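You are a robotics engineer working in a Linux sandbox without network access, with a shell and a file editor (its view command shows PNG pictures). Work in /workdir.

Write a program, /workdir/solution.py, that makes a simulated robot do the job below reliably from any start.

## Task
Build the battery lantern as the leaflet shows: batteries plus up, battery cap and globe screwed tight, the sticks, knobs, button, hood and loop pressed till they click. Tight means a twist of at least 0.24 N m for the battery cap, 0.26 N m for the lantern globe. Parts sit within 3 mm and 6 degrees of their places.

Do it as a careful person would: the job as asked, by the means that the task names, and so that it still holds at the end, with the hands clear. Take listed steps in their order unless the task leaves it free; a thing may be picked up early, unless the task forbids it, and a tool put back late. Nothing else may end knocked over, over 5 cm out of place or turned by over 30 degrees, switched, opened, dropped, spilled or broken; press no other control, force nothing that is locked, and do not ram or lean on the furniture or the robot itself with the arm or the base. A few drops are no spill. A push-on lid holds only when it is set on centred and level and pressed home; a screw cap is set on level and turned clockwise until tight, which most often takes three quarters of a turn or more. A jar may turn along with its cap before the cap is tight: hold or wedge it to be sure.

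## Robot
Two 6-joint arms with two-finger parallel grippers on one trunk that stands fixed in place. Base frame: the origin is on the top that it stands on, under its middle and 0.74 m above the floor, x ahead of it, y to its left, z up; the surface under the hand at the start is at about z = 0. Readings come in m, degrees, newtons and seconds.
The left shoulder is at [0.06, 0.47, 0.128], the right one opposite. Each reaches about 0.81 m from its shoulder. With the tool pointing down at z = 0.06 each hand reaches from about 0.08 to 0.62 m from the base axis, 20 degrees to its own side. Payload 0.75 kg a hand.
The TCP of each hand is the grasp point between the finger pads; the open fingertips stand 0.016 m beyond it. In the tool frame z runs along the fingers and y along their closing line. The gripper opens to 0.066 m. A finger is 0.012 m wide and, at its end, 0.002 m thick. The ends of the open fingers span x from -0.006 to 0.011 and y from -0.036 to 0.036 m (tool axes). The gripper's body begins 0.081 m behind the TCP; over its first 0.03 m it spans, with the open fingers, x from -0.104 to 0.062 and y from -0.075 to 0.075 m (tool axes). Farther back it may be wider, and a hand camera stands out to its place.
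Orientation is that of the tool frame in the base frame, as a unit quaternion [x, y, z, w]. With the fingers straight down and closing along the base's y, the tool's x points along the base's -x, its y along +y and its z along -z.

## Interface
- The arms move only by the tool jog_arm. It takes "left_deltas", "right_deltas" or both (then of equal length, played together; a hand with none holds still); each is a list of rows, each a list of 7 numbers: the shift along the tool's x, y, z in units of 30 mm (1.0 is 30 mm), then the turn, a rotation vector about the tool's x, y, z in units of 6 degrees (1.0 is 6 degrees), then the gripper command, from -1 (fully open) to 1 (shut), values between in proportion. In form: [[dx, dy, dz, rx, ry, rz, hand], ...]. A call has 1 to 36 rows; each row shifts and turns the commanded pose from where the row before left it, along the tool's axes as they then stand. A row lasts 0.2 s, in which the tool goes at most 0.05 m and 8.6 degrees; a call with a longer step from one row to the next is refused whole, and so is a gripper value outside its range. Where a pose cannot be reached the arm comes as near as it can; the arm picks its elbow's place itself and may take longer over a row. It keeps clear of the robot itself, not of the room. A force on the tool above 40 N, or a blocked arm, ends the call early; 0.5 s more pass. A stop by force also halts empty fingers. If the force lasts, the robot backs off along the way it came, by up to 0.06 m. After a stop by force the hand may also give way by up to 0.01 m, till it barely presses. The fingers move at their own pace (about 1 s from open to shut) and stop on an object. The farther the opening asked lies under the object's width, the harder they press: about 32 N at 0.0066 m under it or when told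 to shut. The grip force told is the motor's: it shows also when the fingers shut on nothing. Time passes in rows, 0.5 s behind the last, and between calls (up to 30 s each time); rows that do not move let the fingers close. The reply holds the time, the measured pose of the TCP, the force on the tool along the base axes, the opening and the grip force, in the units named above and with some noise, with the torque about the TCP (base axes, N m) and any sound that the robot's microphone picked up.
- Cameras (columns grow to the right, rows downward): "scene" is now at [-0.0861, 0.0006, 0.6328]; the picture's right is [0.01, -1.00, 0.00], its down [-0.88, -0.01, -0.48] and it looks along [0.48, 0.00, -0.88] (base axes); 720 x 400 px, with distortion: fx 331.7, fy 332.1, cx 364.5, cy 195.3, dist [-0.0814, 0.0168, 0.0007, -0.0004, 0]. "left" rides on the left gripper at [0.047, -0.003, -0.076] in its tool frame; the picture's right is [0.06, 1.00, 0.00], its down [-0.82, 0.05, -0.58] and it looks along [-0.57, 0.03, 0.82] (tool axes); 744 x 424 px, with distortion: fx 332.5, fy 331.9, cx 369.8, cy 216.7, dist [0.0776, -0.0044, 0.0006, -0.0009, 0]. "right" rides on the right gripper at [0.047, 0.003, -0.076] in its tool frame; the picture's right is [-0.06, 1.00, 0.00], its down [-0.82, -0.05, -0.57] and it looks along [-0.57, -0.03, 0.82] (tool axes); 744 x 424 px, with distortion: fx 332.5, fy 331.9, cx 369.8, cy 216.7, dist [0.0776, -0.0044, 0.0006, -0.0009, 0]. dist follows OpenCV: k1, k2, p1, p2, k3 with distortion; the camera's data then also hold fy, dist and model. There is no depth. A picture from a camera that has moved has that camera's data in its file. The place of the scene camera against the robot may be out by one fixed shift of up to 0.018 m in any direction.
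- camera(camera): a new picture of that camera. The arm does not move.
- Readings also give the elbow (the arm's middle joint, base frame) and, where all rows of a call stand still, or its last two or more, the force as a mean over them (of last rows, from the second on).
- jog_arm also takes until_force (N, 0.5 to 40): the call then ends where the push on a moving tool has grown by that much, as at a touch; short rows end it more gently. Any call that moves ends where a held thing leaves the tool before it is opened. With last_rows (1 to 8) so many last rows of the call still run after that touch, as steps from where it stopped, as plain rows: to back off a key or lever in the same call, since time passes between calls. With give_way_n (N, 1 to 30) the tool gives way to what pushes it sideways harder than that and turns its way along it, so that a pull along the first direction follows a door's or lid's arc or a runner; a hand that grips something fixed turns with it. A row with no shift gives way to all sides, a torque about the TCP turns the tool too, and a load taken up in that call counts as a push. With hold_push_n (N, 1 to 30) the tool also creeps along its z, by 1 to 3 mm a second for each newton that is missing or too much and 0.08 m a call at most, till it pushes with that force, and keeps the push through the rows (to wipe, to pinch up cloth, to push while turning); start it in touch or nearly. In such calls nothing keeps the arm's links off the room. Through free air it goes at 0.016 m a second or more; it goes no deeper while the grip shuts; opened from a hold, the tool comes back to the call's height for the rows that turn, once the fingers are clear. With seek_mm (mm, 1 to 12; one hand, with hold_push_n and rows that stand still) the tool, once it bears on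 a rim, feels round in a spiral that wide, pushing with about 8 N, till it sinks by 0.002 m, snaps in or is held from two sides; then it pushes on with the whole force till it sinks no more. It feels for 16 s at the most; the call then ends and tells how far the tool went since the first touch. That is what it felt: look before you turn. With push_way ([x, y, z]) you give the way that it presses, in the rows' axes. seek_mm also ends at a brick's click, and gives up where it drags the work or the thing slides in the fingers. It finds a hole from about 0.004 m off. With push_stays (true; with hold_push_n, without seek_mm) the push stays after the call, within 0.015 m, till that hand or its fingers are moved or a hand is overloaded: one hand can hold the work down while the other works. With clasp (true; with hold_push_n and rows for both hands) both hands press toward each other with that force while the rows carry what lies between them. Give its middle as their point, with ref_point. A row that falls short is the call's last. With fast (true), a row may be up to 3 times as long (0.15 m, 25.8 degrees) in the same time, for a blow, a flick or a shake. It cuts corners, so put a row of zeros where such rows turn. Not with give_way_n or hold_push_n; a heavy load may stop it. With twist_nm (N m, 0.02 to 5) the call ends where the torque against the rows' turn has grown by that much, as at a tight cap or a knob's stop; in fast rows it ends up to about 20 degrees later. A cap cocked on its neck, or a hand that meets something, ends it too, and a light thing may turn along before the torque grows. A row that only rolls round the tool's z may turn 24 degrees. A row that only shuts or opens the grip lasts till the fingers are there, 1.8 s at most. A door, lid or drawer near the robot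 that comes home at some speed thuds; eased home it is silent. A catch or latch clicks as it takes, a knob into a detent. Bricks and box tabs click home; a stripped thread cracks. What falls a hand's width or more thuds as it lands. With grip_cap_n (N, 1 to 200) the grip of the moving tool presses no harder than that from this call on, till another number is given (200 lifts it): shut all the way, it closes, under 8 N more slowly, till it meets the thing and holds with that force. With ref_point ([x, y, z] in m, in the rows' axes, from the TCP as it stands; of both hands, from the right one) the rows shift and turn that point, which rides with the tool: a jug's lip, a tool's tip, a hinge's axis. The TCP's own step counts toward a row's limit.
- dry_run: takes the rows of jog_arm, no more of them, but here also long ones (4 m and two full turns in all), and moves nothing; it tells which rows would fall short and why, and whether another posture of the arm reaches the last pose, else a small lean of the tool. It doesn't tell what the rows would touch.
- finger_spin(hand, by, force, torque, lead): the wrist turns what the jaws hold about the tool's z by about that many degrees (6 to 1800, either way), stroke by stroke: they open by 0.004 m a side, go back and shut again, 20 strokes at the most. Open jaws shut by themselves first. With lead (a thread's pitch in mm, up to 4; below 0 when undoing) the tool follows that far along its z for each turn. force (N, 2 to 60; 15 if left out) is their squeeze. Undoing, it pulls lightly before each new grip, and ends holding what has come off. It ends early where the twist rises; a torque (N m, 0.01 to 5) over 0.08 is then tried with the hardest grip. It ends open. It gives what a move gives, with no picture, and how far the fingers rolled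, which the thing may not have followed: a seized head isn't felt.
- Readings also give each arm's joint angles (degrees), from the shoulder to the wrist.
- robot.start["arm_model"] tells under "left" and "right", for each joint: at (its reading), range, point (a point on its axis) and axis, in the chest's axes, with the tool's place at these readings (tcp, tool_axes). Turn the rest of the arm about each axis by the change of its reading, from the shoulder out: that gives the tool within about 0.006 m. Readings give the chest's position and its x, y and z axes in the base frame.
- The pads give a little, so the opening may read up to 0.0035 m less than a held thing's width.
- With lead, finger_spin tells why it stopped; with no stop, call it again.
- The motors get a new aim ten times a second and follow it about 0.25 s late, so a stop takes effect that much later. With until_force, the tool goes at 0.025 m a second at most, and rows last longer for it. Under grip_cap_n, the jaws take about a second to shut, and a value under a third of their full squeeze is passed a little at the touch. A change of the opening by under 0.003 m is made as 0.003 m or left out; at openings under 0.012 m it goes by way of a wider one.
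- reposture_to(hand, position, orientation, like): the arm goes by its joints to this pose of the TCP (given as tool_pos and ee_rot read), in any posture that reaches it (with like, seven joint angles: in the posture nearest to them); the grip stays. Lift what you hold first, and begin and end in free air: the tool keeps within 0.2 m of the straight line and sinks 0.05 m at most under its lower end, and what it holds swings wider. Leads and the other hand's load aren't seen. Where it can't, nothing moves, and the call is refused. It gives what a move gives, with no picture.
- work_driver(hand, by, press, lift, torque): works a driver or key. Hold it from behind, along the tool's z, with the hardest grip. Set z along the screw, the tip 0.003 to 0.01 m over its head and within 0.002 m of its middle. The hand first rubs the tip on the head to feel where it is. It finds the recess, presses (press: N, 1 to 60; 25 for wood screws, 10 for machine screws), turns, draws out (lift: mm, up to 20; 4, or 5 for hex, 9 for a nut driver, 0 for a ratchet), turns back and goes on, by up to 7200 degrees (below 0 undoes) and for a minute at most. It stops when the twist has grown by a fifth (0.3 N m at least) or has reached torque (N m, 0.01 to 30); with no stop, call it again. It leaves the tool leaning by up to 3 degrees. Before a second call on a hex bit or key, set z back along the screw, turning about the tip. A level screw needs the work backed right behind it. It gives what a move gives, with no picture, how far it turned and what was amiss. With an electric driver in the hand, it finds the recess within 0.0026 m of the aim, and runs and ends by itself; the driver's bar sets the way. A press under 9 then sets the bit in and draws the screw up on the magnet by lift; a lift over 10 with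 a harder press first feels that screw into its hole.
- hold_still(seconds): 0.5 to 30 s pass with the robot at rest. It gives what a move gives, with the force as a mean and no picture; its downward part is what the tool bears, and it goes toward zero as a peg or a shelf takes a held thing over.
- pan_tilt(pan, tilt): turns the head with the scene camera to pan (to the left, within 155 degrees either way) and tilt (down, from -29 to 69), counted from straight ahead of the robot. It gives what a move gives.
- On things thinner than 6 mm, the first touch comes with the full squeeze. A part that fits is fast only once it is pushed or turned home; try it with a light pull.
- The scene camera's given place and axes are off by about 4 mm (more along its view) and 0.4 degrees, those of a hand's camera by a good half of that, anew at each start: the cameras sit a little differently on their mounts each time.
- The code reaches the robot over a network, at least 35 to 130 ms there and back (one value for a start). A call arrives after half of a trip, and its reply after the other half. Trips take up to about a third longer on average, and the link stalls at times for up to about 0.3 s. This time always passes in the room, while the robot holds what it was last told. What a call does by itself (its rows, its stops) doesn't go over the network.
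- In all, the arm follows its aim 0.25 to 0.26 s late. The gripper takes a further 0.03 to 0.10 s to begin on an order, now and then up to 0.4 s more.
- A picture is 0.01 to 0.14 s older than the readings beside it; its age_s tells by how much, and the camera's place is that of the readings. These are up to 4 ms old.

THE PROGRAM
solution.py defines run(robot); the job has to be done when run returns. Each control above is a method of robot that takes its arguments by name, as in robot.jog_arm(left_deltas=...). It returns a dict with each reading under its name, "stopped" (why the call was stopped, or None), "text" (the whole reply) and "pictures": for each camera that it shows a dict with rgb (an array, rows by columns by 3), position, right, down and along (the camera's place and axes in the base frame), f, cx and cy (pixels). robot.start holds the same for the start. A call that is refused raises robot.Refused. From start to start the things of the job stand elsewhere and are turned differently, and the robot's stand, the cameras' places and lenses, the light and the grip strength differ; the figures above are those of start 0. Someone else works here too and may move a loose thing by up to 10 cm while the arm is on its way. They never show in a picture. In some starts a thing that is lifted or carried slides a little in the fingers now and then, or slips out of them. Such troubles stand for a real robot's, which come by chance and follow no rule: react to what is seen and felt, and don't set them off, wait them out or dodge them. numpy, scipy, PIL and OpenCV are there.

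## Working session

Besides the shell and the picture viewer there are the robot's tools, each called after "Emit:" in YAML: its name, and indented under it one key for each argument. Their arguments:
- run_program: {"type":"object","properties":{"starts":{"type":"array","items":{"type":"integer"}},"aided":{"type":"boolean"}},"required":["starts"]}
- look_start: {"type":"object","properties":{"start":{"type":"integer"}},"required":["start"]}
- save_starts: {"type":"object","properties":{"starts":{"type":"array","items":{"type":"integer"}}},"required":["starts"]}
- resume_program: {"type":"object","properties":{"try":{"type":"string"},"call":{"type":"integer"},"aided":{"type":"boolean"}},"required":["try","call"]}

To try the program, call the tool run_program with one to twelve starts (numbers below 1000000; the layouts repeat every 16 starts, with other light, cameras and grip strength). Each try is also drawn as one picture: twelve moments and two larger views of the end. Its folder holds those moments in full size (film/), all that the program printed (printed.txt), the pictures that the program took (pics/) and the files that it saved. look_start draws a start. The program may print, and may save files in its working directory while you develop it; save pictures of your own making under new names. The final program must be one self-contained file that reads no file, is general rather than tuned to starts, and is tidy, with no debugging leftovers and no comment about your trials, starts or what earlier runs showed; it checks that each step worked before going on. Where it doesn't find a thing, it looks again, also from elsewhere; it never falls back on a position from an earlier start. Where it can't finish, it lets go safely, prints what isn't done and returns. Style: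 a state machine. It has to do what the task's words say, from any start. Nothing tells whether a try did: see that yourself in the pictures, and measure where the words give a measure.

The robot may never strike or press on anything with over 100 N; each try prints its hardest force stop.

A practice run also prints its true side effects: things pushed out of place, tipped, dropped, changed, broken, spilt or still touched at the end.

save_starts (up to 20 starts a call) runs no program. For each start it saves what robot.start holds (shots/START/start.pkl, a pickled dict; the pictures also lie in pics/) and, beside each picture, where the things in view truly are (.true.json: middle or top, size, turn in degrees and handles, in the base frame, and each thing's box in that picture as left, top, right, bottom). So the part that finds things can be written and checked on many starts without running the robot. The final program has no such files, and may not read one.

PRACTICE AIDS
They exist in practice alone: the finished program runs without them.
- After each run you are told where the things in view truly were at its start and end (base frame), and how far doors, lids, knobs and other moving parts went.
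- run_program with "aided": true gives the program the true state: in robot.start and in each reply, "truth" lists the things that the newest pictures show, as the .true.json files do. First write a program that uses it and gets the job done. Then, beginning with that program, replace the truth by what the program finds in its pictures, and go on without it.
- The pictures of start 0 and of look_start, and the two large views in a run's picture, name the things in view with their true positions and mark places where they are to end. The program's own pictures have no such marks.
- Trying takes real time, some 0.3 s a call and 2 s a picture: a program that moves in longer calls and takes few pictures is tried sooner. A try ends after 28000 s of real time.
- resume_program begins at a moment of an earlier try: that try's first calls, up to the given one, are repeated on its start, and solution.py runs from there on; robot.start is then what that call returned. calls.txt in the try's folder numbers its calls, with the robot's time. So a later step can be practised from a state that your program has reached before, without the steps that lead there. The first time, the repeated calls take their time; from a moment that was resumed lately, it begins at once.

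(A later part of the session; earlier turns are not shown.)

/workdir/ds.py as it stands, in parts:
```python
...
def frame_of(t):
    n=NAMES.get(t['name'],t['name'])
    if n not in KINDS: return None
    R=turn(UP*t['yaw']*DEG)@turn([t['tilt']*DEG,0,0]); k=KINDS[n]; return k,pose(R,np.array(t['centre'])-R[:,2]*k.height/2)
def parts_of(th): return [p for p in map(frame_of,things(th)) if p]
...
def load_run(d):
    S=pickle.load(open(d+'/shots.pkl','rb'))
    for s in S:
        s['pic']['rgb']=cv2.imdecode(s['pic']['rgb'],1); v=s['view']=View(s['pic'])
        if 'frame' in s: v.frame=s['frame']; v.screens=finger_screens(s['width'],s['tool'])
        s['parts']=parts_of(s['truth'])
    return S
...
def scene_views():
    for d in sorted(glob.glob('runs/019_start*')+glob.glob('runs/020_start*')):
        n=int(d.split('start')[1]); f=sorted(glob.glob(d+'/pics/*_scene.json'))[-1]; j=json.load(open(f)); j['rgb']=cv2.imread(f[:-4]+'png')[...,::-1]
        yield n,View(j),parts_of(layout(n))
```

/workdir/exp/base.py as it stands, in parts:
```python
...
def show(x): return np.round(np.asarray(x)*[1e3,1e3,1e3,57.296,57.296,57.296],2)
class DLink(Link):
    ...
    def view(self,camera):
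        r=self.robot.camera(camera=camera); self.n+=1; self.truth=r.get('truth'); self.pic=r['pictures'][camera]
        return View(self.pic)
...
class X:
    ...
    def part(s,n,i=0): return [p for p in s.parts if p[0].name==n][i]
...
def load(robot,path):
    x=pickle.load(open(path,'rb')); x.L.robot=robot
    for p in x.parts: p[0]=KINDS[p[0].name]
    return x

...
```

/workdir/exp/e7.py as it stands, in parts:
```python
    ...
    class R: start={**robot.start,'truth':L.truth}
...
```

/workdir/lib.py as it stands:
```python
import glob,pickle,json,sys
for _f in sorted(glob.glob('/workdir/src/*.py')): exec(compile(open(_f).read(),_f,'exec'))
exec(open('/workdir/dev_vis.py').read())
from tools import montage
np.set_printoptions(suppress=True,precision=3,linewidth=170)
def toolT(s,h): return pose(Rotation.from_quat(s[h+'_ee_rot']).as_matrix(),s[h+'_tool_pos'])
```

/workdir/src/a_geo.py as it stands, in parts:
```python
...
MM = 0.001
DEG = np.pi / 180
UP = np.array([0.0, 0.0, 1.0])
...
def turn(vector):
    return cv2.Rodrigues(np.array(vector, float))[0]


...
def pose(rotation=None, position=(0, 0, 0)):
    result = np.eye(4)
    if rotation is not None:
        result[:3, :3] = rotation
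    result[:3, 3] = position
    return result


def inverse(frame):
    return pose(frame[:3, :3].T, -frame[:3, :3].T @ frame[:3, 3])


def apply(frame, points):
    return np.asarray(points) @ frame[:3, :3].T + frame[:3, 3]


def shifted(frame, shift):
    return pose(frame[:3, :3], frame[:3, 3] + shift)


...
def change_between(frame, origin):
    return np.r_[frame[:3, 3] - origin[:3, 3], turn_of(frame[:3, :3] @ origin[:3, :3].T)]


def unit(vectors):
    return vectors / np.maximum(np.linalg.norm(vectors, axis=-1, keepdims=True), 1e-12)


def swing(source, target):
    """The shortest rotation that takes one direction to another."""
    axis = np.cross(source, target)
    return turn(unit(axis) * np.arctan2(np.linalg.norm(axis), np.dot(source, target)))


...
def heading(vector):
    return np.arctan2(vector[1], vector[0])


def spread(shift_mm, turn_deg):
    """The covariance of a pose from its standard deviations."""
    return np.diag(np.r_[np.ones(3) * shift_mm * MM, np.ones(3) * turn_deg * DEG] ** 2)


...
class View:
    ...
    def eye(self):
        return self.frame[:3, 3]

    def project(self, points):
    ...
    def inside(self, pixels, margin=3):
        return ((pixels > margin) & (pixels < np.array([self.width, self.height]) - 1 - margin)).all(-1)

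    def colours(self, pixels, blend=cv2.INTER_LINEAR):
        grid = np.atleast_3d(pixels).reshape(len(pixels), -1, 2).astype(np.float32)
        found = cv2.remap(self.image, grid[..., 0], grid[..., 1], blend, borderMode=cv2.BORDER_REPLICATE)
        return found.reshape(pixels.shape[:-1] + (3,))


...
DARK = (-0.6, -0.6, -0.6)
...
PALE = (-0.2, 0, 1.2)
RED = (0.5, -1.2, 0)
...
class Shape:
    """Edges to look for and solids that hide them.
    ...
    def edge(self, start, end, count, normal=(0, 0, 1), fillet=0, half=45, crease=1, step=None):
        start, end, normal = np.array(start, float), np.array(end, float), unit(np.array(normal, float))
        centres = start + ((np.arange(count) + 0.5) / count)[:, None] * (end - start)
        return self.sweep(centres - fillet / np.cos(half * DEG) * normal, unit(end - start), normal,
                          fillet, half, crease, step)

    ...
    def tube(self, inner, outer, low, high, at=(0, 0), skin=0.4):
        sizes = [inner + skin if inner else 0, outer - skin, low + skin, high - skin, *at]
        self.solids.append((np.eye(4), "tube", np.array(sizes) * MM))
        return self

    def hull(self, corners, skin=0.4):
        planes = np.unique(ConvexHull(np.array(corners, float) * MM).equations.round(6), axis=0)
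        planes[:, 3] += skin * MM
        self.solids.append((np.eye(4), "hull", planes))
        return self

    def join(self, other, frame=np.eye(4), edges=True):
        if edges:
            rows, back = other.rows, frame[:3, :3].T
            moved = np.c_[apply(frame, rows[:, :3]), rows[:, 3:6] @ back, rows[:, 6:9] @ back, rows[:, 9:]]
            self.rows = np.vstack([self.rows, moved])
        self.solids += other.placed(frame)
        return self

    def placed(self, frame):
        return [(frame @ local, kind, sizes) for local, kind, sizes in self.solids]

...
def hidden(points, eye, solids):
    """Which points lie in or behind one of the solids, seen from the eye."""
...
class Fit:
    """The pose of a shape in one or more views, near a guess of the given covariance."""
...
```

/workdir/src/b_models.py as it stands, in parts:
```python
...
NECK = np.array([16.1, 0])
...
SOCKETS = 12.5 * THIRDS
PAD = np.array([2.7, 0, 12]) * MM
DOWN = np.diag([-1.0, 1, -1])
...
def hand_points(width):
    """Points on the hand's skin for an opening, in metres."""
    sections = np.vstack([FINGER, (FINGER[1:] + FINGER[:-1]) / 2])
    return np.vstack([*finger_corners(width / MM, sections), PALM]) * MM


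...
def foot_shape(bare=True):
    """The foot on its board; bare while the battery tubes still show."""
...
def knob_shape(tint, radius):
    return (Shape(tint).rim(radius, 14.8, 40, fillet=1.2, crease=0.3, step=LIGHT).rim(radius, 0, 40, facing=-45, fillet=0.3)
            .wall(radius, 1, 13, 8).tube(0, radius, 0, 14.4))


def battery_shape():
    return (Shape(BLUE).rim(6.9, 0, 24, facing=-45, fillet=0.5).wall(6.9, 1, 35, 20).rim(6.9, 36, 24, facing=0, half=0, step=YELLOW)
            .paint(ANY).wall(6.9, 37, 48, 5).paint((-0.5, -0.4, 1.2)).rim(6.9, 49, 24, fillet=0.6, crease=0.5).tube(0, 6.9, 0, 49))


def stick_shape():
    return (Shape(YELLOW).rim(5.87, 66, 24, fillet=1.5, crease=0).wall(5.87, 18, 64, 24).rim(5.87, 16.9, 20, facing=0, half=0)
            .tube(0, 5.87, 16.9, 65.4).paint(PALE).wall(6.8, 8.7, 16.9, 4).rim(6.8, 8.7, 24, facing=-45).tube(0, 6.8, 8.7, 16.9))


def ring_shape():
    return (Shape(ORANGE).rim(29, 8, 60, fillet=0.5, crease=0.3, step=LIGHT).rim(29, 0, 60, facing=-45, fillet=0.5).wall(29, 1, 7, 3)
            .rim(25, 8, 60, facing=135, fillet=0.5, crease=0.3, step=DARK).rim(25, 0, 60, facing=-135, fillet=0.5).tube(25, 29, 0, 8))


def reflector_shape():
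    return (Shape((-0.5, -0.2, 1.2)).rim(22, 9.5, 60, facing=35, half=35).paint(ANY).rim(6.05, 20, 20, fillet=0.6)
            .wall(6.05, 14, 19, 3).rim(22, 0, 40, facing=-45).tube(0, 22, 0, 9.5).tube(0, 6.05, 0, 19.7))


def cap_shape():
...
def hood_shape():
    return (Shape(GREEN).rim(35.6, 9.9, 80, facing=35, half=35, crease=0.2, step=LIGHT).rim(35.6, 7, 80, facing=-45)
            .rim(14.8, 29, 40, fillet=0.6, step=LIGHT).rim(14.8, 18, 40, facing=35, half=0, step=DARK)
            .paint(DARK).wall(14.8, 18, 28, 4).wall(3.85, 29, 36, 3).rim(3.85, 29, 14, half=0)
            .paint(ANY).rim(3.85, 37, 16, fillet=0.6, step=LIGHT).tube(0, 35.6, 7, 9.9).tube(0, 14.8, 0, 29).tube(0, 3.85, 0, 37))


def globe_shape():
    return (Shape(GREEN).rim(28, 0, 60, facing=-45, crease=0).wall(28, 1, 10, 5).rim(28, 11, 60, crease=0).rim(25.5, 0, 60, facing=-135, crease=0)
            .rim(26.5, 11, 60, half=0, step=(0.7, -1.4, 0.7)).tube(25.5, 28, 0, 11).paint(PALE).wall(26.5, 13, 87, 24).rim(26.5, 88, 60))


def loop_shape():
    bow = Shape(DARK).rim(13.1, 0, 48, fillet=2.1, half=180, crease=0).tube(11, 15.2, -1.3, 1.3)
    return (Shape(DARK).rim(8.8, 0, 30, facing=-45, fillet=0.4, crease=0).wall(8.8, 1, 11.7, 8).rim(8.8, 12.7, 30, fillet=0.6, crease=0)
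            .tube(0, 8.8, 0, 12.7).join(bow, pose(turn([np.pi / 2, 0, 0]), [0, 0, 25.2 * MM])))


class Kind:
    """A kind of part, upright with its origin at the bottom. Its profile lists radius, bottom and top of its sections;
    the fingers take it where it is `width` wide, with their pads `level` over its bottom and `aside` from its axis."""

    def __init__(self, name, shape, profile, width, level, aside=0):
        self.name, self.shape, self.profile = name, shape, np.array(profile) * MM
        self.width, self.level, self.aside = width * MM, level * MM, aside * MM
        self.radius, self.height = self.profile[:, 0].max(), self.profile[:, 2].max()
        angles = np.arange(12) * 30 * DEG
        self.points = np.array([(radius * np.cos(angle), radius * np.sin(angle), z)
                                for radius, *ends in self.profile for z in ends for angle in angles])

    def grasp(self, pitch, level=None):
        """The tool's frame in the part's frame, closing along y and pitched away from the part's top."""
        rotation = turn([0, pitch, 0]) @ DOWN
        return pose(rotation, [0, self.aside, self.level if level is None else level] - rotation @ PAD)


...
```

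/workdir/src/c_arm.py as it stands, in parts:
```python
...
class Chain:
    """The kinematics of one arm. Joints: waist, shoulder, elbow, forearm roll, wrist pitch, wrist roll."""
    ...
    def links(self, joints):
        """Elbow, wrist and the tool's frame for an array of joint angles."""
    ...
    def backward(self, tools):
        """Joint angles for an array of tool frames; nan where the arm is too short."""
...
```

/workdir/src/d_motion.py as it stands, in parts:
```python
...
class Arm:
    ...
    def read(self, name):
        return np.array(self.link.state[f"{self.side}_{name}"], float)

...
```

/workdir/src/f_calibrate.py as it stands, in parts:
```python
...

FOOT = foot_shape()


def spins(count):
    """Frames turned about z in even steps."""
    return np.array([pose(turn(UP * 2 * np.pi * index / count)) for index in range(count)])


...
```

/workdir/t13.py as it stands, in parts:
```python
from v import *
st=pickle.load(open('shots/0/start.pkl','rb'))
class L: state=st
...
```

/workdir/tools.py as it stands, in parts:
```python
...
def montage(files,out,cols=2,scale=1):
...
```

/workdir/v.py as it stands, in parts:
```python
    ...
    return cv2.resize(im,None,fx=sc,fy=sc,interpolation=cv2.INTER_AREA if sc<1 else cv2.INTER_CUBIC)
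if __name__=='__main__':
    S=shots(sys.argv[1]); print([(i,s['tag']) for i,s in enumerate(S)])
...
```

View /workdir/tmp/a.png

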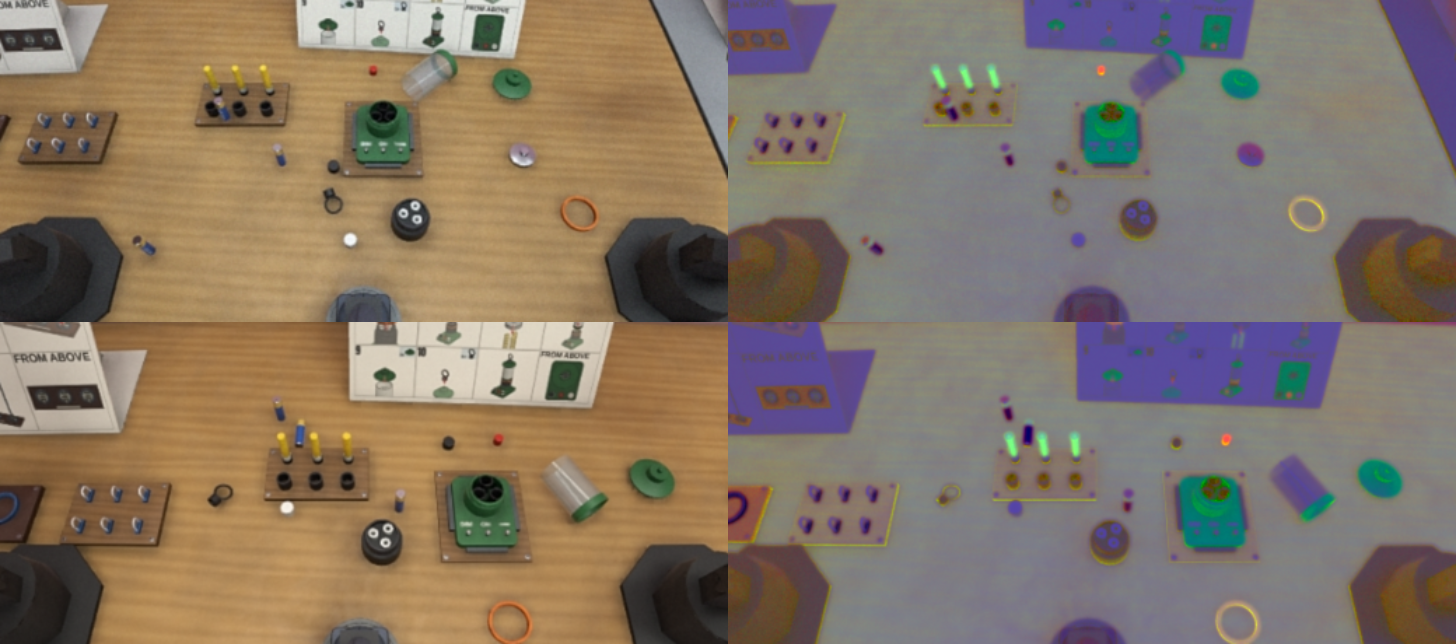

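```bash
cd /workdir && python - <<'E'
s=open('src/b_models.py').read()
i=s.index('class Kind:')
s=s[:i]+'''# How surfaces differ from the table: the logarithms of red by green and of green by blue, and half that of green.
TONES = {"black": (-0.15, -0.33, -0.55), "white": (-0.2, -0.4, 0.22), "red": (0.9, -0.3, -0.5), "green": (-0.65, -0.05, -0.2),
         "blue": (-0.55, -0.95, -0.35), "gold": (0, 0, -0.1), "steel": (-0.15, -0.45, 0), "orange": (0.45, 0.25, -0.2),
         "yellow": (-0.05, 0.8, 0.05), "glass": (-0.13, -0.28, 0.08), "board": (0.08, -0.05, -0.25), "paper": (-0.2, -0.38, 0.2)}


def circle(radius, height, count=16):
    angles = np.arange(count) * 2 * np.pi / count
    return np.c_[radius * np.cos(angles), radius * np.sin(angles), np.full(count, height)]


def drum(tone, radius, low, high, at=(0, 0)):
    """A convex patch of one tone for the sketch of a part."""
    return [(tone, (np.vstack([circle(radius, low), circle(radius, high)]) + [*at, 0]) * MM)]


def hoop(tone, inner, outer, low, high, frame=np.eye(4)):
    corners = np.stack([circle(radius, z) for radius in (inner, outer) for z in (low, high)], 1) * MM
    return [(tone, apply(frame, np.vstack([corners[index - 1], corners[index]]))) for index in range(len(corners))]


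def resting(tilt, height):
    """The frame of a part at rest over the origin, with its top tipped toward x."""
    return pose(turn([0, tilt * DEG, 0]), [0, 0, height * MM])


class Kind:
    """A kind of part, upright with its origin at the bottom.

    The profile lists radius, bottom and top of its sections, and the rests are the ways it can stand or lie. The fingers
    take it where it is `width` wide, with their pads `level` over its bottom and `aside` from its axis.
    """

    def __init__(self, name, shape, sketch, profile, rests, width, level, aside=0, count=1):
        self.name, self.shape, self.sketch, self.profile, self.count = name, shape, sketch, np.array(profile) * MM, count
        self.width, self.level, self.aside = width * MM, level * MM, aside * MM
        self.radius, self.height = self.profile[:, 0].max(), self.profile[:, 2].max()
        self.middle = UP * self.height / 2
        self.rests = [resting(*rest) for rest in rests]
        self.points = np.vstack([circle(radius, z, 12) for radius, *ends in self.profile for z in ends])

    def grasp(self, pitch, level=None):
        """The tool's frame in the part's frame, closing along y and pitched away from the part's top."""
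        rotation = turn([0, pitch, 0]) @ DOWN
        return pose(rotation, [0, self.aside, self.level if level is None else level] - rotation @ PAD)


def knob_kind(name, tint, tone, radius):
    return Kind(name, knob_shape(tint, radius), drum(tone, radius, 0, 15), [(radius, 0, 15)], [(0, 0)], 2 * radius, 9)


KNOBS = [knob_kind("black knob", DARK, "black", 9.55), knob_kind("red button", RED, "red", 7.35),
         knob_kind("white knob", PALE, "white", 9.55)]
BATTERY = Kind("battery", battery_shape(), drum("blue", 7, 0, 36) + drum("gold", 7, 36, 49) + drum("steel", 7, 49, 50),
               [(7, 0, 50)], [(0, 0), (90, 7)], 14, 46, count=3)
CAP = Kind("battery cap", cap_shape(), drum("black", 29, 0, 28.5) + drum("black", 24, 28.5, 44.5)
           + sum((drum("steel", 6.6, 44.5, 44.6, at) for at in SOCKETS), []), [(29, 0, 28.5), (24, 28.5, 44.6)], [(0, 0)], 58, 18)
RING = Kind("seal ring", ring_shape(), hoop("orange", 25, 29, 0, 8), [(29, 0, 8)], [(0, 0)], 4, 7, 27)
STICK = Kind("led stick", stick_shape(), drum("yellow", 5.9, 17, 66) + drum("steel", 6.8, 8.7, 17),
             [(2, 0, 8.7), (6.8, 8.7, 17), (5.9, 17, 66)], [(0, 11), (90, 7)], 11.8, 58, count=3)
REFLECTOR = Kind("reflector cap", reflector_shape(), drum("steel", 22, 0, 9.5) + drum("steel", 6, 9.5, 20),
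                 [(22, 0, 9.5), (6, 9.5, 20)], [(0, 0)], 44, 6.5)
GLOBE = Kind("globe", globe_shape(), drum("glass", 27.5, 11, 88) + hoop("green", 25.5, 28.3, 0, 11),
             [(28.3, 0, 88)], [(0, 0), (90, 28)], 56, 64)
HOOD = Kind("hood", hood_shape(), drum("green", 35.6, 7, 10) + drum("green", 14.8, 10, 29),
            [(26, 0, 7), (35.6, 7, 10), (25, 10, 14), (14.8, 14, 29), (3.9, 29, 37)], [(0, 0)], 29.6, 24.5)
LOOP = Kind("carry loop", loop_shape(), drum("black", 8.8, 0, 12.7) + hoop("black", 11, 15.2, -2, 2, BOW),
            [(8.8, 0, 12.7), (15.2, 20, 30), (8, 30, 40.5)], [(0, 0), (103, 10.5)], 17.6, 7)
FOOT = Kind("foot", foot_shape(), [("green", np.array([(x, y, z) for x in (-55, 55) for y in (-43, 43) for z in (6, 19)]) * MM)]
            + drum("green", 28, 19, 54, NECK) + drum("black", 23, 54, 54.1, NECK), [(60, 0, 54)], [(0, 0)], 0, 0)
KINDS = {kind.name: kind for kind in (*KNOBS, BATTERY, CAP, RING, STICK, REFLECTOR, GLOBE, HOOD, LOOP)}
'''
s=s.replace("def loop_shape():","BOW = pose(turn([0, np.pi / 2, 0]), [0, 0, 25.2 * MM])\n\n\ndef loop_shape():").replace(".join(bow, pose(turn([np.pi / 2, 0, 0]), [0, 0, 25.2 * MM])))",".join(bow, BOW))")
open('src/b_models.py','w').write(s)
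s=open('src/f_calibrate.py').read()
s=s.replace("FOOT = foot_shape()\n\n\n","")
open('src/f_calibrate.py','w').write(s)
s=open('ds.py').read()
s=s.replace("k=KINDS[n]; return","k=KINDS[n]; R=R@turn(UP*np.pi/2); return")
open('ds.py','w').write(s)
E
cat > src/g_detect.py <<'E'

# ---------------------------------------------------------------- finding things

class Plan:
    """A view projected onto the table, as tones that tell how each cell differs from the table's wood."""

    CELL = 2 * MM
    CORNER = np.array([-0.14, -0.8])
    GRID = np.dstack([*np.meshgrid(np.arange(420), np.arange(830), indexing="ij"), np.zeros((420, 830))]) * CELL + [*CORNER, 0]

    def __init__(self, view):
        self.eye = view.eye
        pixels, sight = view.project(self.GRID), unit(self.GRID - view.eye)
        shown = view.inside(pixels) & (sight @ view.frame[:3, 2] > 0.5) & (sight[..., 2] < -0.38)
        coarse = self.GRID[1::3, 1::3]
        screened = np.zeros(coarse.shape[:2], np.uint8)
        screened[shown[1::3, 1::3]] = hidden(coarse[shown[1::3, 1::3]], view.eye, view.screens)
        self.shown = shown & (cv2.resize(cv2.dilate(screened, np.ones((2, 2))), shown.shape[::-1], interpolation=cv2.INTER_NEAREST) == 0)
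        blurred = cv2.GaussianBlur(view.image, (0, 0), max(0.01, 0.16 / view.eye[2] - 0.25))
        logs = np.log(cv2.remap(blurred, *pixels.astype(np.float32).transpose(2, 0, 1), cv2.INTER_LINEAR) + 12)
        tones = logs @ np.array([[1, 0, 0], [-1, 1, 0.5], [0, -1, 0]], np.float32)
        wood = self.shown & (tones[..., 0] > 0.08) & (tones[..., 1] > 0.18) & (tones[..., 2] > 2.1)
        if wood.any():
            tones -= np.median(tones[wood], 0)
        wood = (self.shown & (abs(tones) < [0.1, 0.15, 0.15]).all(-1)).astype(np.float32)
        sums = cv2.blur(np.dstack([tones * wood[..., None], wood]), (61, 61))
        self.tones = (tones - sums[..., :3] / (sums[..., 3:] + 0.02)) * self.shown[..., None]
        self.plain = np.dstack([self.tones, self.shown]).astype(np.float32)
        self.energy = np.dstack([(self.tones ** 2).sum(-1), ~self.shown]).astype(np.float32)

    def cells(self, points):
        """The row and column in which points show."""
        flat = self.eye[:2] + (points[..., :2] - self.eye[:2]) * self.eye[2] / np.maximum(self.eye[2] - points[..., 2:], 0.03)
        return (flat - self.CORNER) / self.CELL

    def place(self, cell, height):
        """The point at a height that shows in a cell."""
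        return self.eye + (np.r_[np.array(cell) * self.CELL + self.CORNER, 0] - self.eye) * (1 - height / self.eye[2])

    def likeness(self, tone):
        tone = np.array(TONES[tone], np.float32)
        return np.maximum(1 - ((self.tones - tone) ** 2).sum(-1) / (0.6 * tone @ tone), 0)

    def draw(self, kind, frame):
        """The tones that a part would show, the cells it would cover, and the corner cell of both."""
        level = apply(inverse(frame), self.eye)[2]
        patches = sorted(kind.sketch, key=lambda patch: -abs(patch[1][:, 2].mean() - level))
        outlines = [self.cells(apply(frame, points)) for _, points in patches]
        corner = np.vstack(outlines).min(0).astype(int) - 4
        size = np.vstack(outlines).max(0).astype(int) + 6 - corner
        canvas = np.zeros((*(3 * size), 4), np.float32)
        for (tone, _), outline in zip(patches, outlines):
            polygon = cv2.convexHull((3 * (outline - corner) + 1).round().astype(np.int32)[:, ::-1].copy())
            cv2.fillConvexPoly(canvas, polygon, (*TONES[tone], 1))
        canvas = cv2.GaussianBlur(cv2.resize(canvas, size[::-1].tolist(), interpolation=cv2.INTER_AREA), (3, 3), 0.7)
        return canvas[..., :3], canvas[..., 3], corner

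    def match(self, kind, frame, reach):
        """Moves a part over the table to where it explains most of what is seen in and around it."""
        tones, cover, corner = self.draw(kind, frame)
        reach = int(reach / self.CELL)
        low, high = corner - reach, corner + cover.shape + reach
        if (low < 0).any() or (high > self.shown.shape).any():
            return Part(kind, frame, 0)
        window, square = np.s_[low[0]:high[0], low[1]:high[1]], (tones ** 2).sum(-1)
        gain = cv2.matchTemplate(self.plain[window], np.dstack([2 * tones, -square]), cv2.TM_CCORR)
        total = cv2.matchTemplate(self.energy[window], np.dstack([cv2.dilate(cover, np.ones((4, 4))), 0.4 * square]), cv2.TM_CCORR)
        scores = gain / (total + 0.03 * square.sum())
        best = np.array(np.unravel_index(scores.argmax(), scores.shape))
        shift = (best - reach) * self.CELL * (1 - apply(frame, kind.middle)[2] / self.eye[2])
        return Part(kind, shifted(frame, [*shift, 0]), float(scores.max()))

    def seeds(self, kind, count):
        """The cells that look most like a patch of the part's main tone and size."""
        tone, points = kind.sketch[0]
        size = (kind.radius if kind is not LOOP else 0.008) / self.CELL
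        likeness = self.likeness(tone)
        response = cv2.GaussianBlur(likeness, (0, 0), 0.8 * size) - cv2.GaussianBlur(likeness, (0, 0), 1.7 * size)
        peaks = np.argwhere((response > 0.015) & (response == cv2.dilate(response, np.ones((7, 7)))))
        return peaks[np.argsort(-response[tuple(peaks.T)])[:count]]

    def candidates(self, kind):
        """The likeliest rest of a part at each seed."""
        for cell in self.seeds(kind, 7 + 3 * kind.count):
            found = []
            for rest in kind.rests:
                turns = 12 if kind is FOOT or abs(rest[2, 2]) < 0.5 or kind is LOOP else 4 if kind is CAP else 1
                middle = apply(rest, kind.middle)
                spot = pose(None, self.place(cell, middle[2]) * [1, 1, 0])
                frames = spot @ spins(turns) @ shifted(rest, -middle * [1, 1, 0])
                found += [self.match(kind, frame, 0.008 + 0.2 * kind.height) for frame in frames]
            best = max(found, key=lambda part: part.score)
            if best.score > 0.15 and (best.lying or kind in (FOOT, LOOP)):
                for step in (12, 6, 3):
                    best = max([best] + [self.match(kind, best.turned(way * step * DEG), 0.004) for way in (-1, 1)], key=lambda part: part.score)
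            yield best


class Part:
    """A part with its frame, and how well that explained the picture it was found in."""

    def __init__(self, kind, frame, score=1.0):
        self.kind, self.frame, self.score = kind, frame, score

    @property
    def middle(self):
        return apply(self.frame, self.kind.middle)

    @property
    def lying(self):
        return abs(self.frame[2, 2]) < 0.7

    def turned(self, angle):
        """The part's frame turned about the vertical through its middle."""
        return pose(turn(UP * angle), self.middle) @ shifted(self.frame, -self.middle)
E
cat > t22.py <<'E'
from ds import *
import time,collections
def scene_fix(v,parts,P):
    pass
res=collections.defaultdict(list); t0=time.time()
for n,v,parts in scene_views():
    P=Plan(v)
    for k in KINDS.values():
        C=sorted(P.candidates(k),key=lambda p:-p.score); T=[apply(F,k.middle) for kk,F in parts if kk is k]
        good=[max([c.score for c in C if np.linalg.norm((c.middle-t)[:2])<.025],default=0) for t in T]
        bad=[c for c in C if all(np.linalg.norm((c.middle-t)[:2])>.025 for t in T)]
        res[k.name].append((min(good),bad[0].score if bad else 0))
print(time.time()-t0)
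for k,r in res.items(): r=np.array(r); print(k.ljust(14),'true',(r[:,0]*100).astype(int),'\n'+' '*14,'fals',(r[:,1]*100).astype(int))
E
python t22.py
```

```text
81.02379131317139
black knob     true [ 0 66 66 70 61 66 65 65 73 60  0  0  0 71 52 66] 
               fals [83 83 82 84 82 83 84 84 87 83 86 80 85 84 81 84]
red button     true [  0  20  74  74  54  47  56  49  65  64  65 -24  48  73  71  67] 
               fals [ 76   0   0   0 -81   0 -58 -98 -75   0 -89 -48   0   0 -72 -63]
white knob     true [ 0 85 82 79 81 80 88 76 86 75 82 82 83 80 78 82] 
               fals [80 75 74 70 75 69 74 70 74 69 70 74 72 73 70 74]
battery        true [ 0 32 60 28 46 45  0 33 59  0 46 49  0 54 36 53] 
               fals [53 57 20 55 56 54 57 55 58 57 55 56 56 49 58 58]
battery cap    true [70 83 82 79 78  0 81 74  0 67 70 83 76 80 80 80] 
               fals [79 80 79 79 77 80 80 79 81 81 80 80 80 80 79 78]
seal ring      true [ 0 73 65 66 58 66 66 64 71 72 70 65 66 64 65 72] 
               fals [  66    0 -250    0 -520    0    0 -570    0    0    0 -161 -582    0    0    0]
led stick      true [ 0 81 83 79 75  0 72 73 79 73 72 69 74 81  0 56] 
               fals [73  0 83 80  0 68  0 74 77  0 77  0  0 80 68 78]
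reflector cap  true [ 0 67 77 78 77 71 80 82 74 71 83 79 74 73 77 75] 
               fals [77 77 71 71 77 75 76 72 70 71 72 68 72 72 74 72]
globe          true [ 0 84 78 85 84 85 85 83 83 86 88 85 85 85 80 89] 
               fals [84 64 67 66 68 66 60 68 66 63 67 63 64 67 55 67]
hood           true [89 91 88 87 87 89 87 88 90 88 90 88 89 89 89 88] 
               fals [75 72 74 75 74 75 75 74 74 73 75 74 72 75 74 74]
carry loop     true [ 0 69 69 56 51 64 56 50 22 52 61 57 70 66 58 76] 
               fals [73 74 78 78 74 79 75 80 79 75 79 72 76 79 70 78]
```

```bash
cd /workdir && python - <<'E'
s=open('src/g_detect.py').read()
s=s.replace("cv2.dilate(cover, np.ones((4, 4)))","2 * cv2.dilate(cover, np.ones((7, 7))) - cv2.dilate(cover, np.ones((3, 3)))")
s=s.replace("min(0).astype(int) - 4","min(0).astype(int) - 5").replace("max(0).astype(int) + 6 - corner","max(0).astype(int) + 7 - corner")
s=s.replace('''    def likeness(self, tone):
        tone = np.array(TONES[tone], np.float32)
        return np.maximum(1 - ((self.tones - tone) ** 2).sum(-1) / (0.6 * tone @ tone), 0)
''','''    def likeness(self, tone):
        tone = np.array(TONES[tone], np.float32)
        distance = self.energy[..., 0] - 2 * cv2.transform(self.tones, tone[None]) + tone @ tone
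        return np.maximum(1 - distance / (0.6 * tone @ tone), 0)

    def regions(self, mask, bridge, trim, area):
        """The outlines on the table of a mask's large regions, with small holes bridged and thin parts trimmed."""
        mask = cv2.morphologyEx(mask.astype(np.uint8), cv2.MORPH_CLOSE, np.ones((bridge, bridge)))
        solid = cv2.drawContours(mask, cv2.findContours(mask, cv2.RETR_EXTERNAL, cv2.CHAIN_APPROX_SIMPLE)[0], -1, 1, cv2.FILLED)
        outlines = cv2.findContours(cv2.morphologyEx(solid, cv2.MORPH_OPEN, np.ones((trim, trim))), cv2.RETR_EXTERNAL, cv2.CHAIN_APPROX_NONE)[0]
        return [(outline[:, 0, ::-1] * self.CELL + self.CORNER).astype(np.float32)
                for outline in outlines if cv2.contourArea(outline) * self.CELL ** 2 > area]

    def boards(self):
        """The frames and half sizes of the dark wooden boards."""
        for outline in self.regions(self.likeness("board") > 0.4, 3, 15, 0.006):
            middle, size, angle = cv2.minAreaRect(outline)
            yield pose(turn(UP * angle * DEG), [*middle, 0]), np.array(size) / 2

    def leaflets(self):
        """The frames of the standing leaflets, at the middle of their lower edge with x pointing behind it, and their half widths."""
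        for outline in self.regions(self.likeness("paper") > 0.75, 5, 15, 0.012):
            corners = cv2.approxPolyDP(cv2.convexHull(outline), 0.006, True)[:, 0].astype(float)
            edges = [(end - start, (start + end) / 2) for start, end in zip(corners, np.roll(corners, -1, 0))]
            along, middle = max(edges, key=lambda edge: -edge[0][1] - 2 * abs(edge[0][0]))
            if middle[0] > 0.2:
                yield pose(turn(UP * (heading(along) + np.pi / 2)), [*middle, 0]), np.linalg.norm(along) / 2
''')
open('src/g_detect.py','w').write(s)
E
cat > src/h_scene.py <<'E'

def rod(start, end, radius):
    return Shape().tube(0, radius / MM, 0, np.linalg.norm(end - start) / MM).placed(pose(swing(UP, unit(end - start)), start))


def body_screens(arms, looking=None):
    """The solids of the robot that may hide the table; of the arm that looks, only its base."""
    screens = rod(0 * UP, 0.02 * UP, 0.064) + rod(0 * UP, 0.55 * UP, 0.036)
    for arm in arms:
        floor = arm.chain.shoulder * [1, 1, 0]
        screens += rod(floor - 0.01 * UP, floor + 0.015 * UP, 0.122) + rod(floor, floor + 0.17 * UP, 0.08)
        screens += rod(floor + [0, 0, 0.03], floor + [-0.22, 0, 0.03], 0.075)
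        if arm is not looking:
            elbow, wrist, tool = arm.chain.links(arm.joints)
            screens += rod(arm.chain.shoulder, elbow, 0.06) + rod(elbow, wrist, 0.06)
            screens += Shape().hull(hand_points(0.066) / MM, -10).placed(tool)
    return screens
E
cat > t23.py <<'E'
from ds import *
import time,collections
st=pickle.load(open('shots/0/start.pkl','rb'))
class FA:
    def __init__(s,h): s.chain=Chain(st,h); s.joints=s.chain.backward(pose(DOWN,[.3,.52 if h=='left' else -.52,.24]))
ARMS=[FA('left'),FA('right')]
def foot_of(parts): return pose(None,np.r_[min(tuple(F[:2,3]) for k,F in parts if k is STICK)-np.array([.092,.202]),0])
def fix(v,parts,pr=False):
    v.screens=body_screens(ARMS); P=Plan(v); C=sorted(P.candidates(FOOT),key=lambda p:-p.score); F=foot_of(parts)
    f=Fit(FOOT.shape,v,C[0].frame,spread([10,10,10],[.4,.4,3]),scales=(3,2,1.5,1,1)); d=(F-f.frame)[:3,3]
    v.frame=shifted(v.frame,d)
    if pr: print(np.round([c.score for c in C[:2]],2),round(f.quality,2),show(change_between(C[0].frame,F)),d*1e3,end=' ')
    return F
if __name__=='__main__':
  ims=[]
  for n,v,parts in scene_views():
    F=fix(v,parts,True); P=Plan(v); B=list(P.boards()); Lf=list(P.leaflets())
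    print('\n   ',[(np.round((f[:2,3]-F[:2,3])*1e3),np.round(np.sort(h)*1e3)) for f,h in B].__repr__().replace('array',''),[(np.round((f[:2,3]-F[:2,3])*1e3),round(heading(f[:3,0])/DEG),round(h*1e3)) for f,h in Lf].__repr__().replace('array',''))
    if n in(23,25): ims.append(np.clip(128+P.tones*[200,160,140],0,255).astype(np.uint8)[::-1,::-1,::-1]*P.shown[::-1,::-1,None])
  montage(ims,'tmp/a.png',1)
E
python t23.py
```

```text
[-0.78] 0.16 [  43.15 -339.51    0.      0.      0.    -30.  ] [-46.551 335.789  10.235] 
    [] [(([162., 383.]), -1, 195), (([ -89., -300.]), 0, 14)]
[-0.61 -2.31] 0.15 [ 208.27 -358.66    0.      0.      0.    150.  ] [-205.473  355.084   -2.266] 
    [] [(([  1., 279.]), 3, 155)]
[0.33] 0.21 [ -10.45 -244.22    0.      0.      0.     39.  ] [  9.758 243.692   1.497] 
    [(([ 91., 503.]), ([44., 83.]))] [(([220., 175.]), 8, 189), (([-113., -377.]), 0, 19)]
[-0.] 0.19 [-148.3  -333.78    0.     -0.     -0.   -120.  ] [150.292 340.07    4.208] 
    [] [(([ -47., -329.]), -6, 59)]
[ 0.04 -2.52] 0.18 [-234.46 -393.58    0.     -0.     -0.    -90.  ] [235.171 398.547  -0.046] 
    [] [(([  42., -329.]), -6, 45)]
[0.12] 0.15 [-142.33 -131.05    0.      0.      0.     60.  ] [140.477 134.702   4.328] 
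    [] [(([353., 218.]), 1, 168), (([  -1., -551.]), -16, 57)]
[ 0.   -0.04] 0.23 [ 278.67 -134.21    0.      0.      0.      0.  ] [-273.065  136.782    2.709] 
    [] [(([-73., 249.]), 3, 145)]
[0.29 0.  ] 0.24 [ 135.07 -201.67    0.      0.      0.     81.  ] [-138.307  203.422   -6.19 ] 
    [] [(([ 67., 165.]), -3, 207)]
[-0.19 -0.79] 0.16 [ 108.49 -215.29    0.      0.      0.      0.  ] [-106.342  207.545    2.343] 
    [] [(([107., 215.]), -1, 209)]
[ 0.69 -0.03] 0.81 [ 5.3  15.34  0.    0.    0.    3.  ] [ -7.856 -13.142   8.014] 
    [] [(([214., -99.]), -1, 121), (([158., 803.]), 0, 209)]
[-0.33 -0.6 ] 0.12 [  -6.63 -136.57    0.      0.      0.      0.  ] [  3.575 132.72    1.418] 
    [] [(([220., 233.]), 5, 210)]
[0.02 0.02] 0.31 [ 282.71 -120.81    0.      0.      0.    150.  ] [-285.158  118.494   -0.196] 
    [] [(([-59., 251.]), -2, 123)]
[ 0.28 -0.32] 0.3 [ 281.01 -159.32    0.      0.      0.     69.  ] [-277.593  156.713    1.498] 
    [] []
[-1.7] 0.15 [-200.   -380.17    0.     -0.     -0.   -120.  ] [200.455 378.696  -5.335] 
    [] [(([  17., -326.]), -8, 44)]
[ 0.   -0.34] 0.26 [ -65.97 -635.84    0.      0.      0.      0.  ] [ 69.875 636.704   2.389] 
    [] [(([241., 806.]), 1, 90), (([ 72., -74.]), -9, 32)]
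[-0.36 -0.76] 0.23 [  43.16 -144.23    0.      0.      0.      0.  ] [-48.327 134.351   0.336] 
    [] [(([115., 148.]), 3, 190)]
```

```bash
cd /workdir && cat > t24.py <<'E'
from t23 import *
acc=collections.defaultdict(list)
def learn(P,k,F,tag,reach=.008):
    m=P.match(k,F,reach)
    if m.score==0: return
    names=sorted({t for t,_ in k.sketch}); old=dict(TONES); cols=[]
    for n in names:
        for t in TONES: TONES[t]=(float(t==n),0,0)
        tones,cover,c=P.draw(k,m.frame); cols.append(tones[...,0].ravel())
    TONES.update(old); w=np.s_[c[0]:c[0]+cover.shape[0],c[1]:c[1]+cover.shape[1]]
    if (cover*~P.shown[w]).sum()>.05*cover.sum(): return
    sol=np.linalg.lstsq(np.array(cols).T,P.tones[w].reshape(-1,3),rcond=None)[0]
    for n,s in zip(names,sol): acc[k.name,n,tag].append(np.r_[s,m.score])
for n,v,parts in scene_views():
    F=foot_of(parts); f=Fit(FOOT.shape,v,F,spread([10,10,10],[.4,.4,1]),search=14,scales=(3,2,1.5,1,1)); v.frame=shifted(v.frame,(F-f.frame)[:3,3]); v.screens=body_screens(ARMS); P=Plan(v)
    for k,G in parts+[(FOOT,F)]: learn(P,k,G,'scene')
    at=lambda p:P.tones[tuple(P.cells(p).astype(int))]
    acc['rack','board','scene'].append(np.r_[np.median([at(apply(F,[x,y,.01])) for x in(.05,.07) for y in(.226,.274,.185,.315)],0),0])
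    acc['nest','board','scene'].append(np.r_[np.median([at(apply(F,[x,y,.006])) for x in(-.04,0,.04) for y in(-.06,.06)],0),0])
    r=P.tones[tuple(P.cells(apply(F,[.27,-.1,0])).astype(int)+np.mgrid[0:30,0:100].reshape(2,-1).T[:,:]).T] if 0 else None
    c=P.cells(apply(F,[.27,-.1,0])).astype(int); acc['leaflet','paper','scene'].append(np.r_[np.median(P.tones[c[0]:c[0]+30,c[1]:c[1]+100].reshape(-1,3),0),0])
for d in RUNS:
    for s in load_run(d):
        if s['tag'].startswith('find'):
            P=Plan(s['view'])
            for k,G in s['parts']:
                if np.linalg.norm(G[:3,3]-s['view'].eye)<.3: learn(P,k,G,'hand',.012)
for k in sorted(acc): a=np.array(acc[k]); print(*[str(x).ljust(13) for x in k],len(a),np.round(np.median(a,0),2),np.round(a.std(0),2))
E
python t24.py
```

```text
battery       blue          hand          62 [-0.23 -0.62 -0.34  0.44] [0.1  0.14 0.11 0.2 ]
battery       blue          scene         22 [-0.25 -0.62 -0.3   0.52] [0.05 0.05 0.06 0.16]
battery       gold          hand          62 [ 0.03  0.27 -0.13  0.44] [0.11 0.31 0.43 0.2 ]
battery       gold          scene         22 [-0.04  0.01 -0.02  0.52] [0.03 0.04 0.03 0.16]
battery       steel         hand          62 [-0.07 -0.41  0.02  0.44] [0.09 0.21 0.13 0.2 ]
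battery       steel         scene         22 [-0.05 -0.36  0.02  0.52] [0.06 0.26 0.1  0.16]
battery cap   black         hand          13 [-0.15 -0.31 -0.52  0.83] [0.02 0.02 0.04 0.03]
battery cap   black         scene         5 [-0.13 -0.27 -0.5   0.8 ] [0.   0.   0.04 0.02]
battery cap   steel         hand          13 [-0.24 -0.35  0.17  0.83] [0.01 0.02 0.04 0.03]
battery cap   steel         scene         5 [-0.25 -0.39  0.25  0.8 ] [0.01 0.02 0.01 0.02]
black knob    black         hand          25 [-0.14 -0.29 -0.45  0.7 ] [0.03 0.07 0.07 0.25]
black knob    black         scene         10 [-0.1  -0.23 -0.42  0.64] [0.01 0.02 0.04 0.06]
carry loop    black         hand          19 [-0.13 -0.29 -0.49  0.75] [0.02 0.03 0.05 0.07]
carry loop    black         scene         9 [-0.06 -0.18 -0.44  0.55] [0.02 0.04 0.04 0.09]
foot          black         scene         1 [-0.41 -0.2  -0.67  0.76] [0. 0. 0. 0.]
foot          green         scene         1 [-0.62 -0.01 -0.08  0.76] [0. 0. 0. 0.]
globe         glass         hand          11 [-0.17 -0.29  0.06  0.82] [0.02 0.02 0.04 0.09]
globe         glass         scene         5 [-0.16 -0.29  0.04  0.85] [0.01 0.01 0.02 0.01]
globe         green         hand          11 [-0.61  0.02 -0.16  0.82] [0.05 0.03 0.05 0.09]
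globe         green         scene         5 [-0.58  0.01 -0.14  0.85] [0.03 0.02 0.03 0.01]
hood          green         hand          11 [-0.64 -0.01 -0.11  0.9 ] [0.02 0.01 0.03 0.01]
hood          green         scene         12 [-0.64 -0.02 -0.1   0.88] [0.02 0.01 0.01 0.01]
leaflet       paper         scene         16 [0. 0. 0. 0.] [0.05 0.07 0.02 0.  ]
led stick     steel         hand          85 [-0.21 -0.53 -0.3   0.74] [0.06 0.14 0.12 0.07]
led stick     steel         scene         24 [-0.18 -0.25 -0.02  0.66] [0.02 0.07 0.04 0.06]
led stick     yellow        hand          85 [-0.01  0.8   0.03  0.74] [0.03 0.04 0.07 0.07]
led stick     yellow        scene         24 [-0.06  0.65  0.09  0.66] [0.01 0.04 0.02 0.06]
nest          board         scene         16 [0. 0. 0. 0.] [0.   0.02 0.02 0.  ]
rack          board         scene         16 [ 0.   -0.   -0.03  0.  ] [0.   0.02 0.03 0.  ]
red button    red           hand          20 [ 0.79 -0.15 -0.47  0.82] [0.06 0.04 0.07 0.08]
red button    red           scene         6 [ 0.71 -0.06 -0.43  0.69] [0.06 0.03 0.03 0.08]
reflector cap steel         hand          11 [-0.16 -0.37  0.1   0.64] [0.02 0.01 0.05 0.03]
reflector cap steel         scene         9 [-0.1  -0.39  0.03  0.76] [0.03 0.02 0.05 0.05]
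seal ring     orange        hand          9 [ 0.39  0.36 -0.17  0.71] [0.01 0.02 0.04 0.02]
seal ring     orange        scene         12 [ 0.31  0.3  -0.2   0.64] [0.02 0.05 0.04 0.02]
white knob    white         hand          16 [-0.18 -0.3   0.14  0.65] [0.02 0.03 0.04 0.14]
white knob    white         scene         8 [-0.19 -0.33  0.18  0.8 ] [0.01 0.01 0.02 0.01]
```

```bash
cd /workdir && python - <<'E'
s=open('src/h_scene.py').read()
s=s.replace("rod(0 * UP, 0.55 * UP, 0.036)","rod(0 * UP, np.array([-0.2, 0, 0.5]), 0.036)")
open('src/h_scene.py','w').write(s)
s=open('src/b_models.py').read()
i=s.index('TONES = {'); j=s.index('def circle')
s=s[:i]+'''TONES = {"black": (-0.12, -0.26, -0.47), "white": (-0.19, -0.32, 0.17), "red": (0.75, -0.1, -0.45), "green": (-0.62, -0.01, -0.11),
         "blue": (-0.25, -0.62, -0.32), "gold": (-0.02, 0.05, -0.04), "steel": (-0.12, -0.36, 0.05), "orange": (0.35, 0.32, -0.19),
         "yellow": (-0.04, 0.72, 0.06), "glass": (-0.16, -0.29, 0.05), "board": (0.05, -0.05, -0.25), "paper": (-0.2, -0.3, 0.2)}


'''+s[j:]
s=s.replace('drum("steel", 6.6, 44.5','drum("white", 6.6, 44.5')
open('src/b_models.py','w').write(s)
E
python t24.py | grep -E "^(foot|nest|rack|leaf)"; python t23.py
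```

```text
foot          black         scene         16 [-0.39 -0.2  -0.71  0.77] [0.02 0.02 0.03 0.01]
foot          green         scene         16 [-0.63 -0.01 -0.08  0.77] [0.02 0.01 0.01 0.01]
leaflet       paper         scene         16 [-0.22 -0.34  0.24  0.  ] [0.01 0.   0.01 0.  ]
nest          board         scene         16 [ 0.01 -0.06 -0.1   0.  ] [0.   0.01 0.01 0.  ]
rack          board         scene         16 [ 0.01 -0.05 -0.07  0.  ] [0.01 0.01 0.01 0.  ]
[0.77 0.13] 0.84 [25.92 -0.63  0.    0.    0.    0.  ] [-25.595   0.566  -0.913] 
    [] [(([172.,  63.]), 0, 209), (([164., 675.]), 1, 77)]
[0.76 0.11] 0.89 [ 9.15 16.6   0.    0.    0.    0.  ] [ -8.541 -16.508  -0.205] 
    [] [(([196., -36.]), 3, 212), (([163., 699.]), 0, 95), (([  11., -657.]), 0, 21)]
[0.76 0.12] 0.85 [8.69 6.59 0.   0.   0.   0.  ] [-12.344  -7.314   3.073] 
    [(([ 71., 253.]), ([45., 84.])), (([  9., 546.]), ([58., 64.]))] [(([199., -74.]), 8, 194), (([163., 632.]), 0, 20)]
[0.77 0.23] 0.87 [6.79 3.19 0.   0.   0.   0.  ] [-7.499 -3.44   2.785] 
    [(([  5., 557.]), ([56., 79.]))] [(([216.,   9.]), 2, 203), (([160., 673.]), 1, 79), (([ -68., -726.]), -4, 44)]
[0.78 0.15] 0.83 [-4.7  -4.91  0.    0.    0.    0.  ] [ 5.629  4.731 -1.654] 
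    [(([ 55., 276.]), ([34., 58.]))] [(([200., -49.]), 5, 210), (([151., 628.]), 0, 24)]
[0.75 0.16] 0.87 [  3.17 -14.26   0.     0.     0.     0.  ] [-3.672 14.096  2.425] 
    [(([ 26., 543.]), ([31., 57.]))] [(([207.,  63.]), 1, 201), (([155., 688.]), 0, 90), (([ -33., -774.]), 0, 20)]
[0.78 0.12] 0.8 [-8.53 -2.1   0.    0.    0.    0.  ] [9.095 1.286 1.191] 
    [(([ 10., 839.]), ([ 55., 149.]))] [(([209.,   8.]), 3, 170), (([164., 687.]), 1, 93)]
[0.77 0.12] 0.82 [8.7  8.94 0.   0.   0.   0.  ] [-10.997 -10.091   4.239] 
    [(([ -0., 545.]), ([55., 63.]))] [(([202., -50.]), -4, 208), (([162., 678.]), 2, 80), (([ -64., -723.]), -1, 47)]
[0.78 0.12] 0.86 [ 8.93 -2.77  0.    0.    0.    0.  ] [-11.688   2.965   5.708] 
    [(([ -3., 541.]), ([54., 65.]))] [(([205.,  13.]), -1, 211), (([150., 693.]), 1, 91), (([ -32., -695.]), 1, 77)]
[0.77 0.08] 0.81 [ 5.3  13.43  0.    0.    0.    0.  ] [ -7.961 -12.904   8.564] 
    [] [(([217.,  -9.]), -2, 211), (([157., 804.]), 0, 208)]
[0.78 0.13] 0.85 [10.6  10.85  0.    0.    0.    0.  ] [ -8.856 -10.533  -0.222] 
    [(([ -4., 543.]), ([59., 63.]))] [(([204., 106.]), 5, 193), (([158., 679.]), 1, 79)]
[0.77 0.14] 0.85 [ 5.09 -0.19  0.    0.    0.    0.  ] [-4.534 -1.298 -1.802] 
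    [] [(([215.,  42.]), -2, 212), (([152., 689.]), 1, 93)]
[0.76 0.04] 0.78 [  3.39 -11.9    0.     0.     0.     0.  ] [-7.167 12.079  8.538] 
    [(([ 19., 540.]), ([44., 60.]))] [(([199., -15.]), 7, 210), (([162., 763.]), 0, 167), (([  17., -679.]), 8, 41)]
[0.77 0.14] 0.86 [ 6.78 -4.91  0.    0.    0.    0.  ] [-11.855   4.852   6.793] 
    [(([ 69., 252.]), ([44., 82.]))] [(([181., -76.]), 2, 210), (([158., 621.]), 2, 25)]
[0.77 0.11] 0.82 [6.78 5.55 0.   0.   0.   0.  ] [-7.843 -4.957  3.046] 
    [] [(([166.,  54.]), 1, 204), (([163., 692.]), 0, 92)]
[0.77 0.12] 0.85 [ 6.78 -4.47  0.    0.    0.    0.  ] [-7.368  4.384  0.06 ] 
    [(([  3., 541.]), ([54., 63.]))] [(([160., 673.]), 1, 79), (([155.,  19.]), 3, 191), (([ -59., -720.]), 9, 40)]
```

```bash
cd /workdir && sed -i 's/wood\]), (61, 61))/wood]), (131, 131))/' src/g_detect.py && cat > t25.py <<'E'
from t23 import *
ims=[]
for n,v,parts in scene_views():
    if n in (16,23,25,30):
        F=fix(v,parts); P=Plan(v); c=P.cells(F[:3,3]).astype(int); g=cv2.GaussianBlur(P.tones[...,2]+P.tones[...,1],(0,0),1)
        ims.append(np.clip(160+g*400,0,255).astype(np.uint8)[max(0,c[0]-90):c[0]+110,c[1]-150:c[1]+370][::-1,::-1,None].repeat(3,2))
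        if n==23: r=v.colours(v.project(apply(F,np.dstack([*np.meshgrid(np.arange(.135,.01,-.00025),np.arange(.35,.15,-.00025),indexing='ij')]+[np.full((500,800),.01)]))))
montage(ims,'tmp/a.png',2)
S=load_run('runs/022_start27'); print([(i,s['tag']) for i,s in enumerate(S) if 'stick' in s['tag']])
s=[s for s in S if 'stick' in s['tag']][1]; v=s['view']; G=sorted([F for k,F in s['parts'] if k is STICK],key=lambda F:F[1,3])[1]; f=Fit(STICK.shape,v,G,spread([8,8,1],[.3,.3,1]),search=25)
X,Y=np.meshgrid(np.arange(.04,-.08,-.00025),np.arange(.1,-.1,-.00025),indexing='ij'); r=v.colours(v.project(np.dstack([X+f.frame[0,3],Y+f.frame[1,3],0*X+.01])))
cv2.imwrite('tmp/b.png',np.vstack([cv2.imread('tmp/a.png')[:,:1040],np.pad(r[...,::-1].astype(np.uint8),((0,0),(0,1040-r.shape[1]),(0,0)))])); print(r.shape,v.eye-f.frame[:3,3])
E
python t25.py
```

```text
[(18, 'find led stick'), (19, 'find led stick'), (20, 'find led stick')]
(480, 800, 3) [-0.057  0.092  0.202]
```

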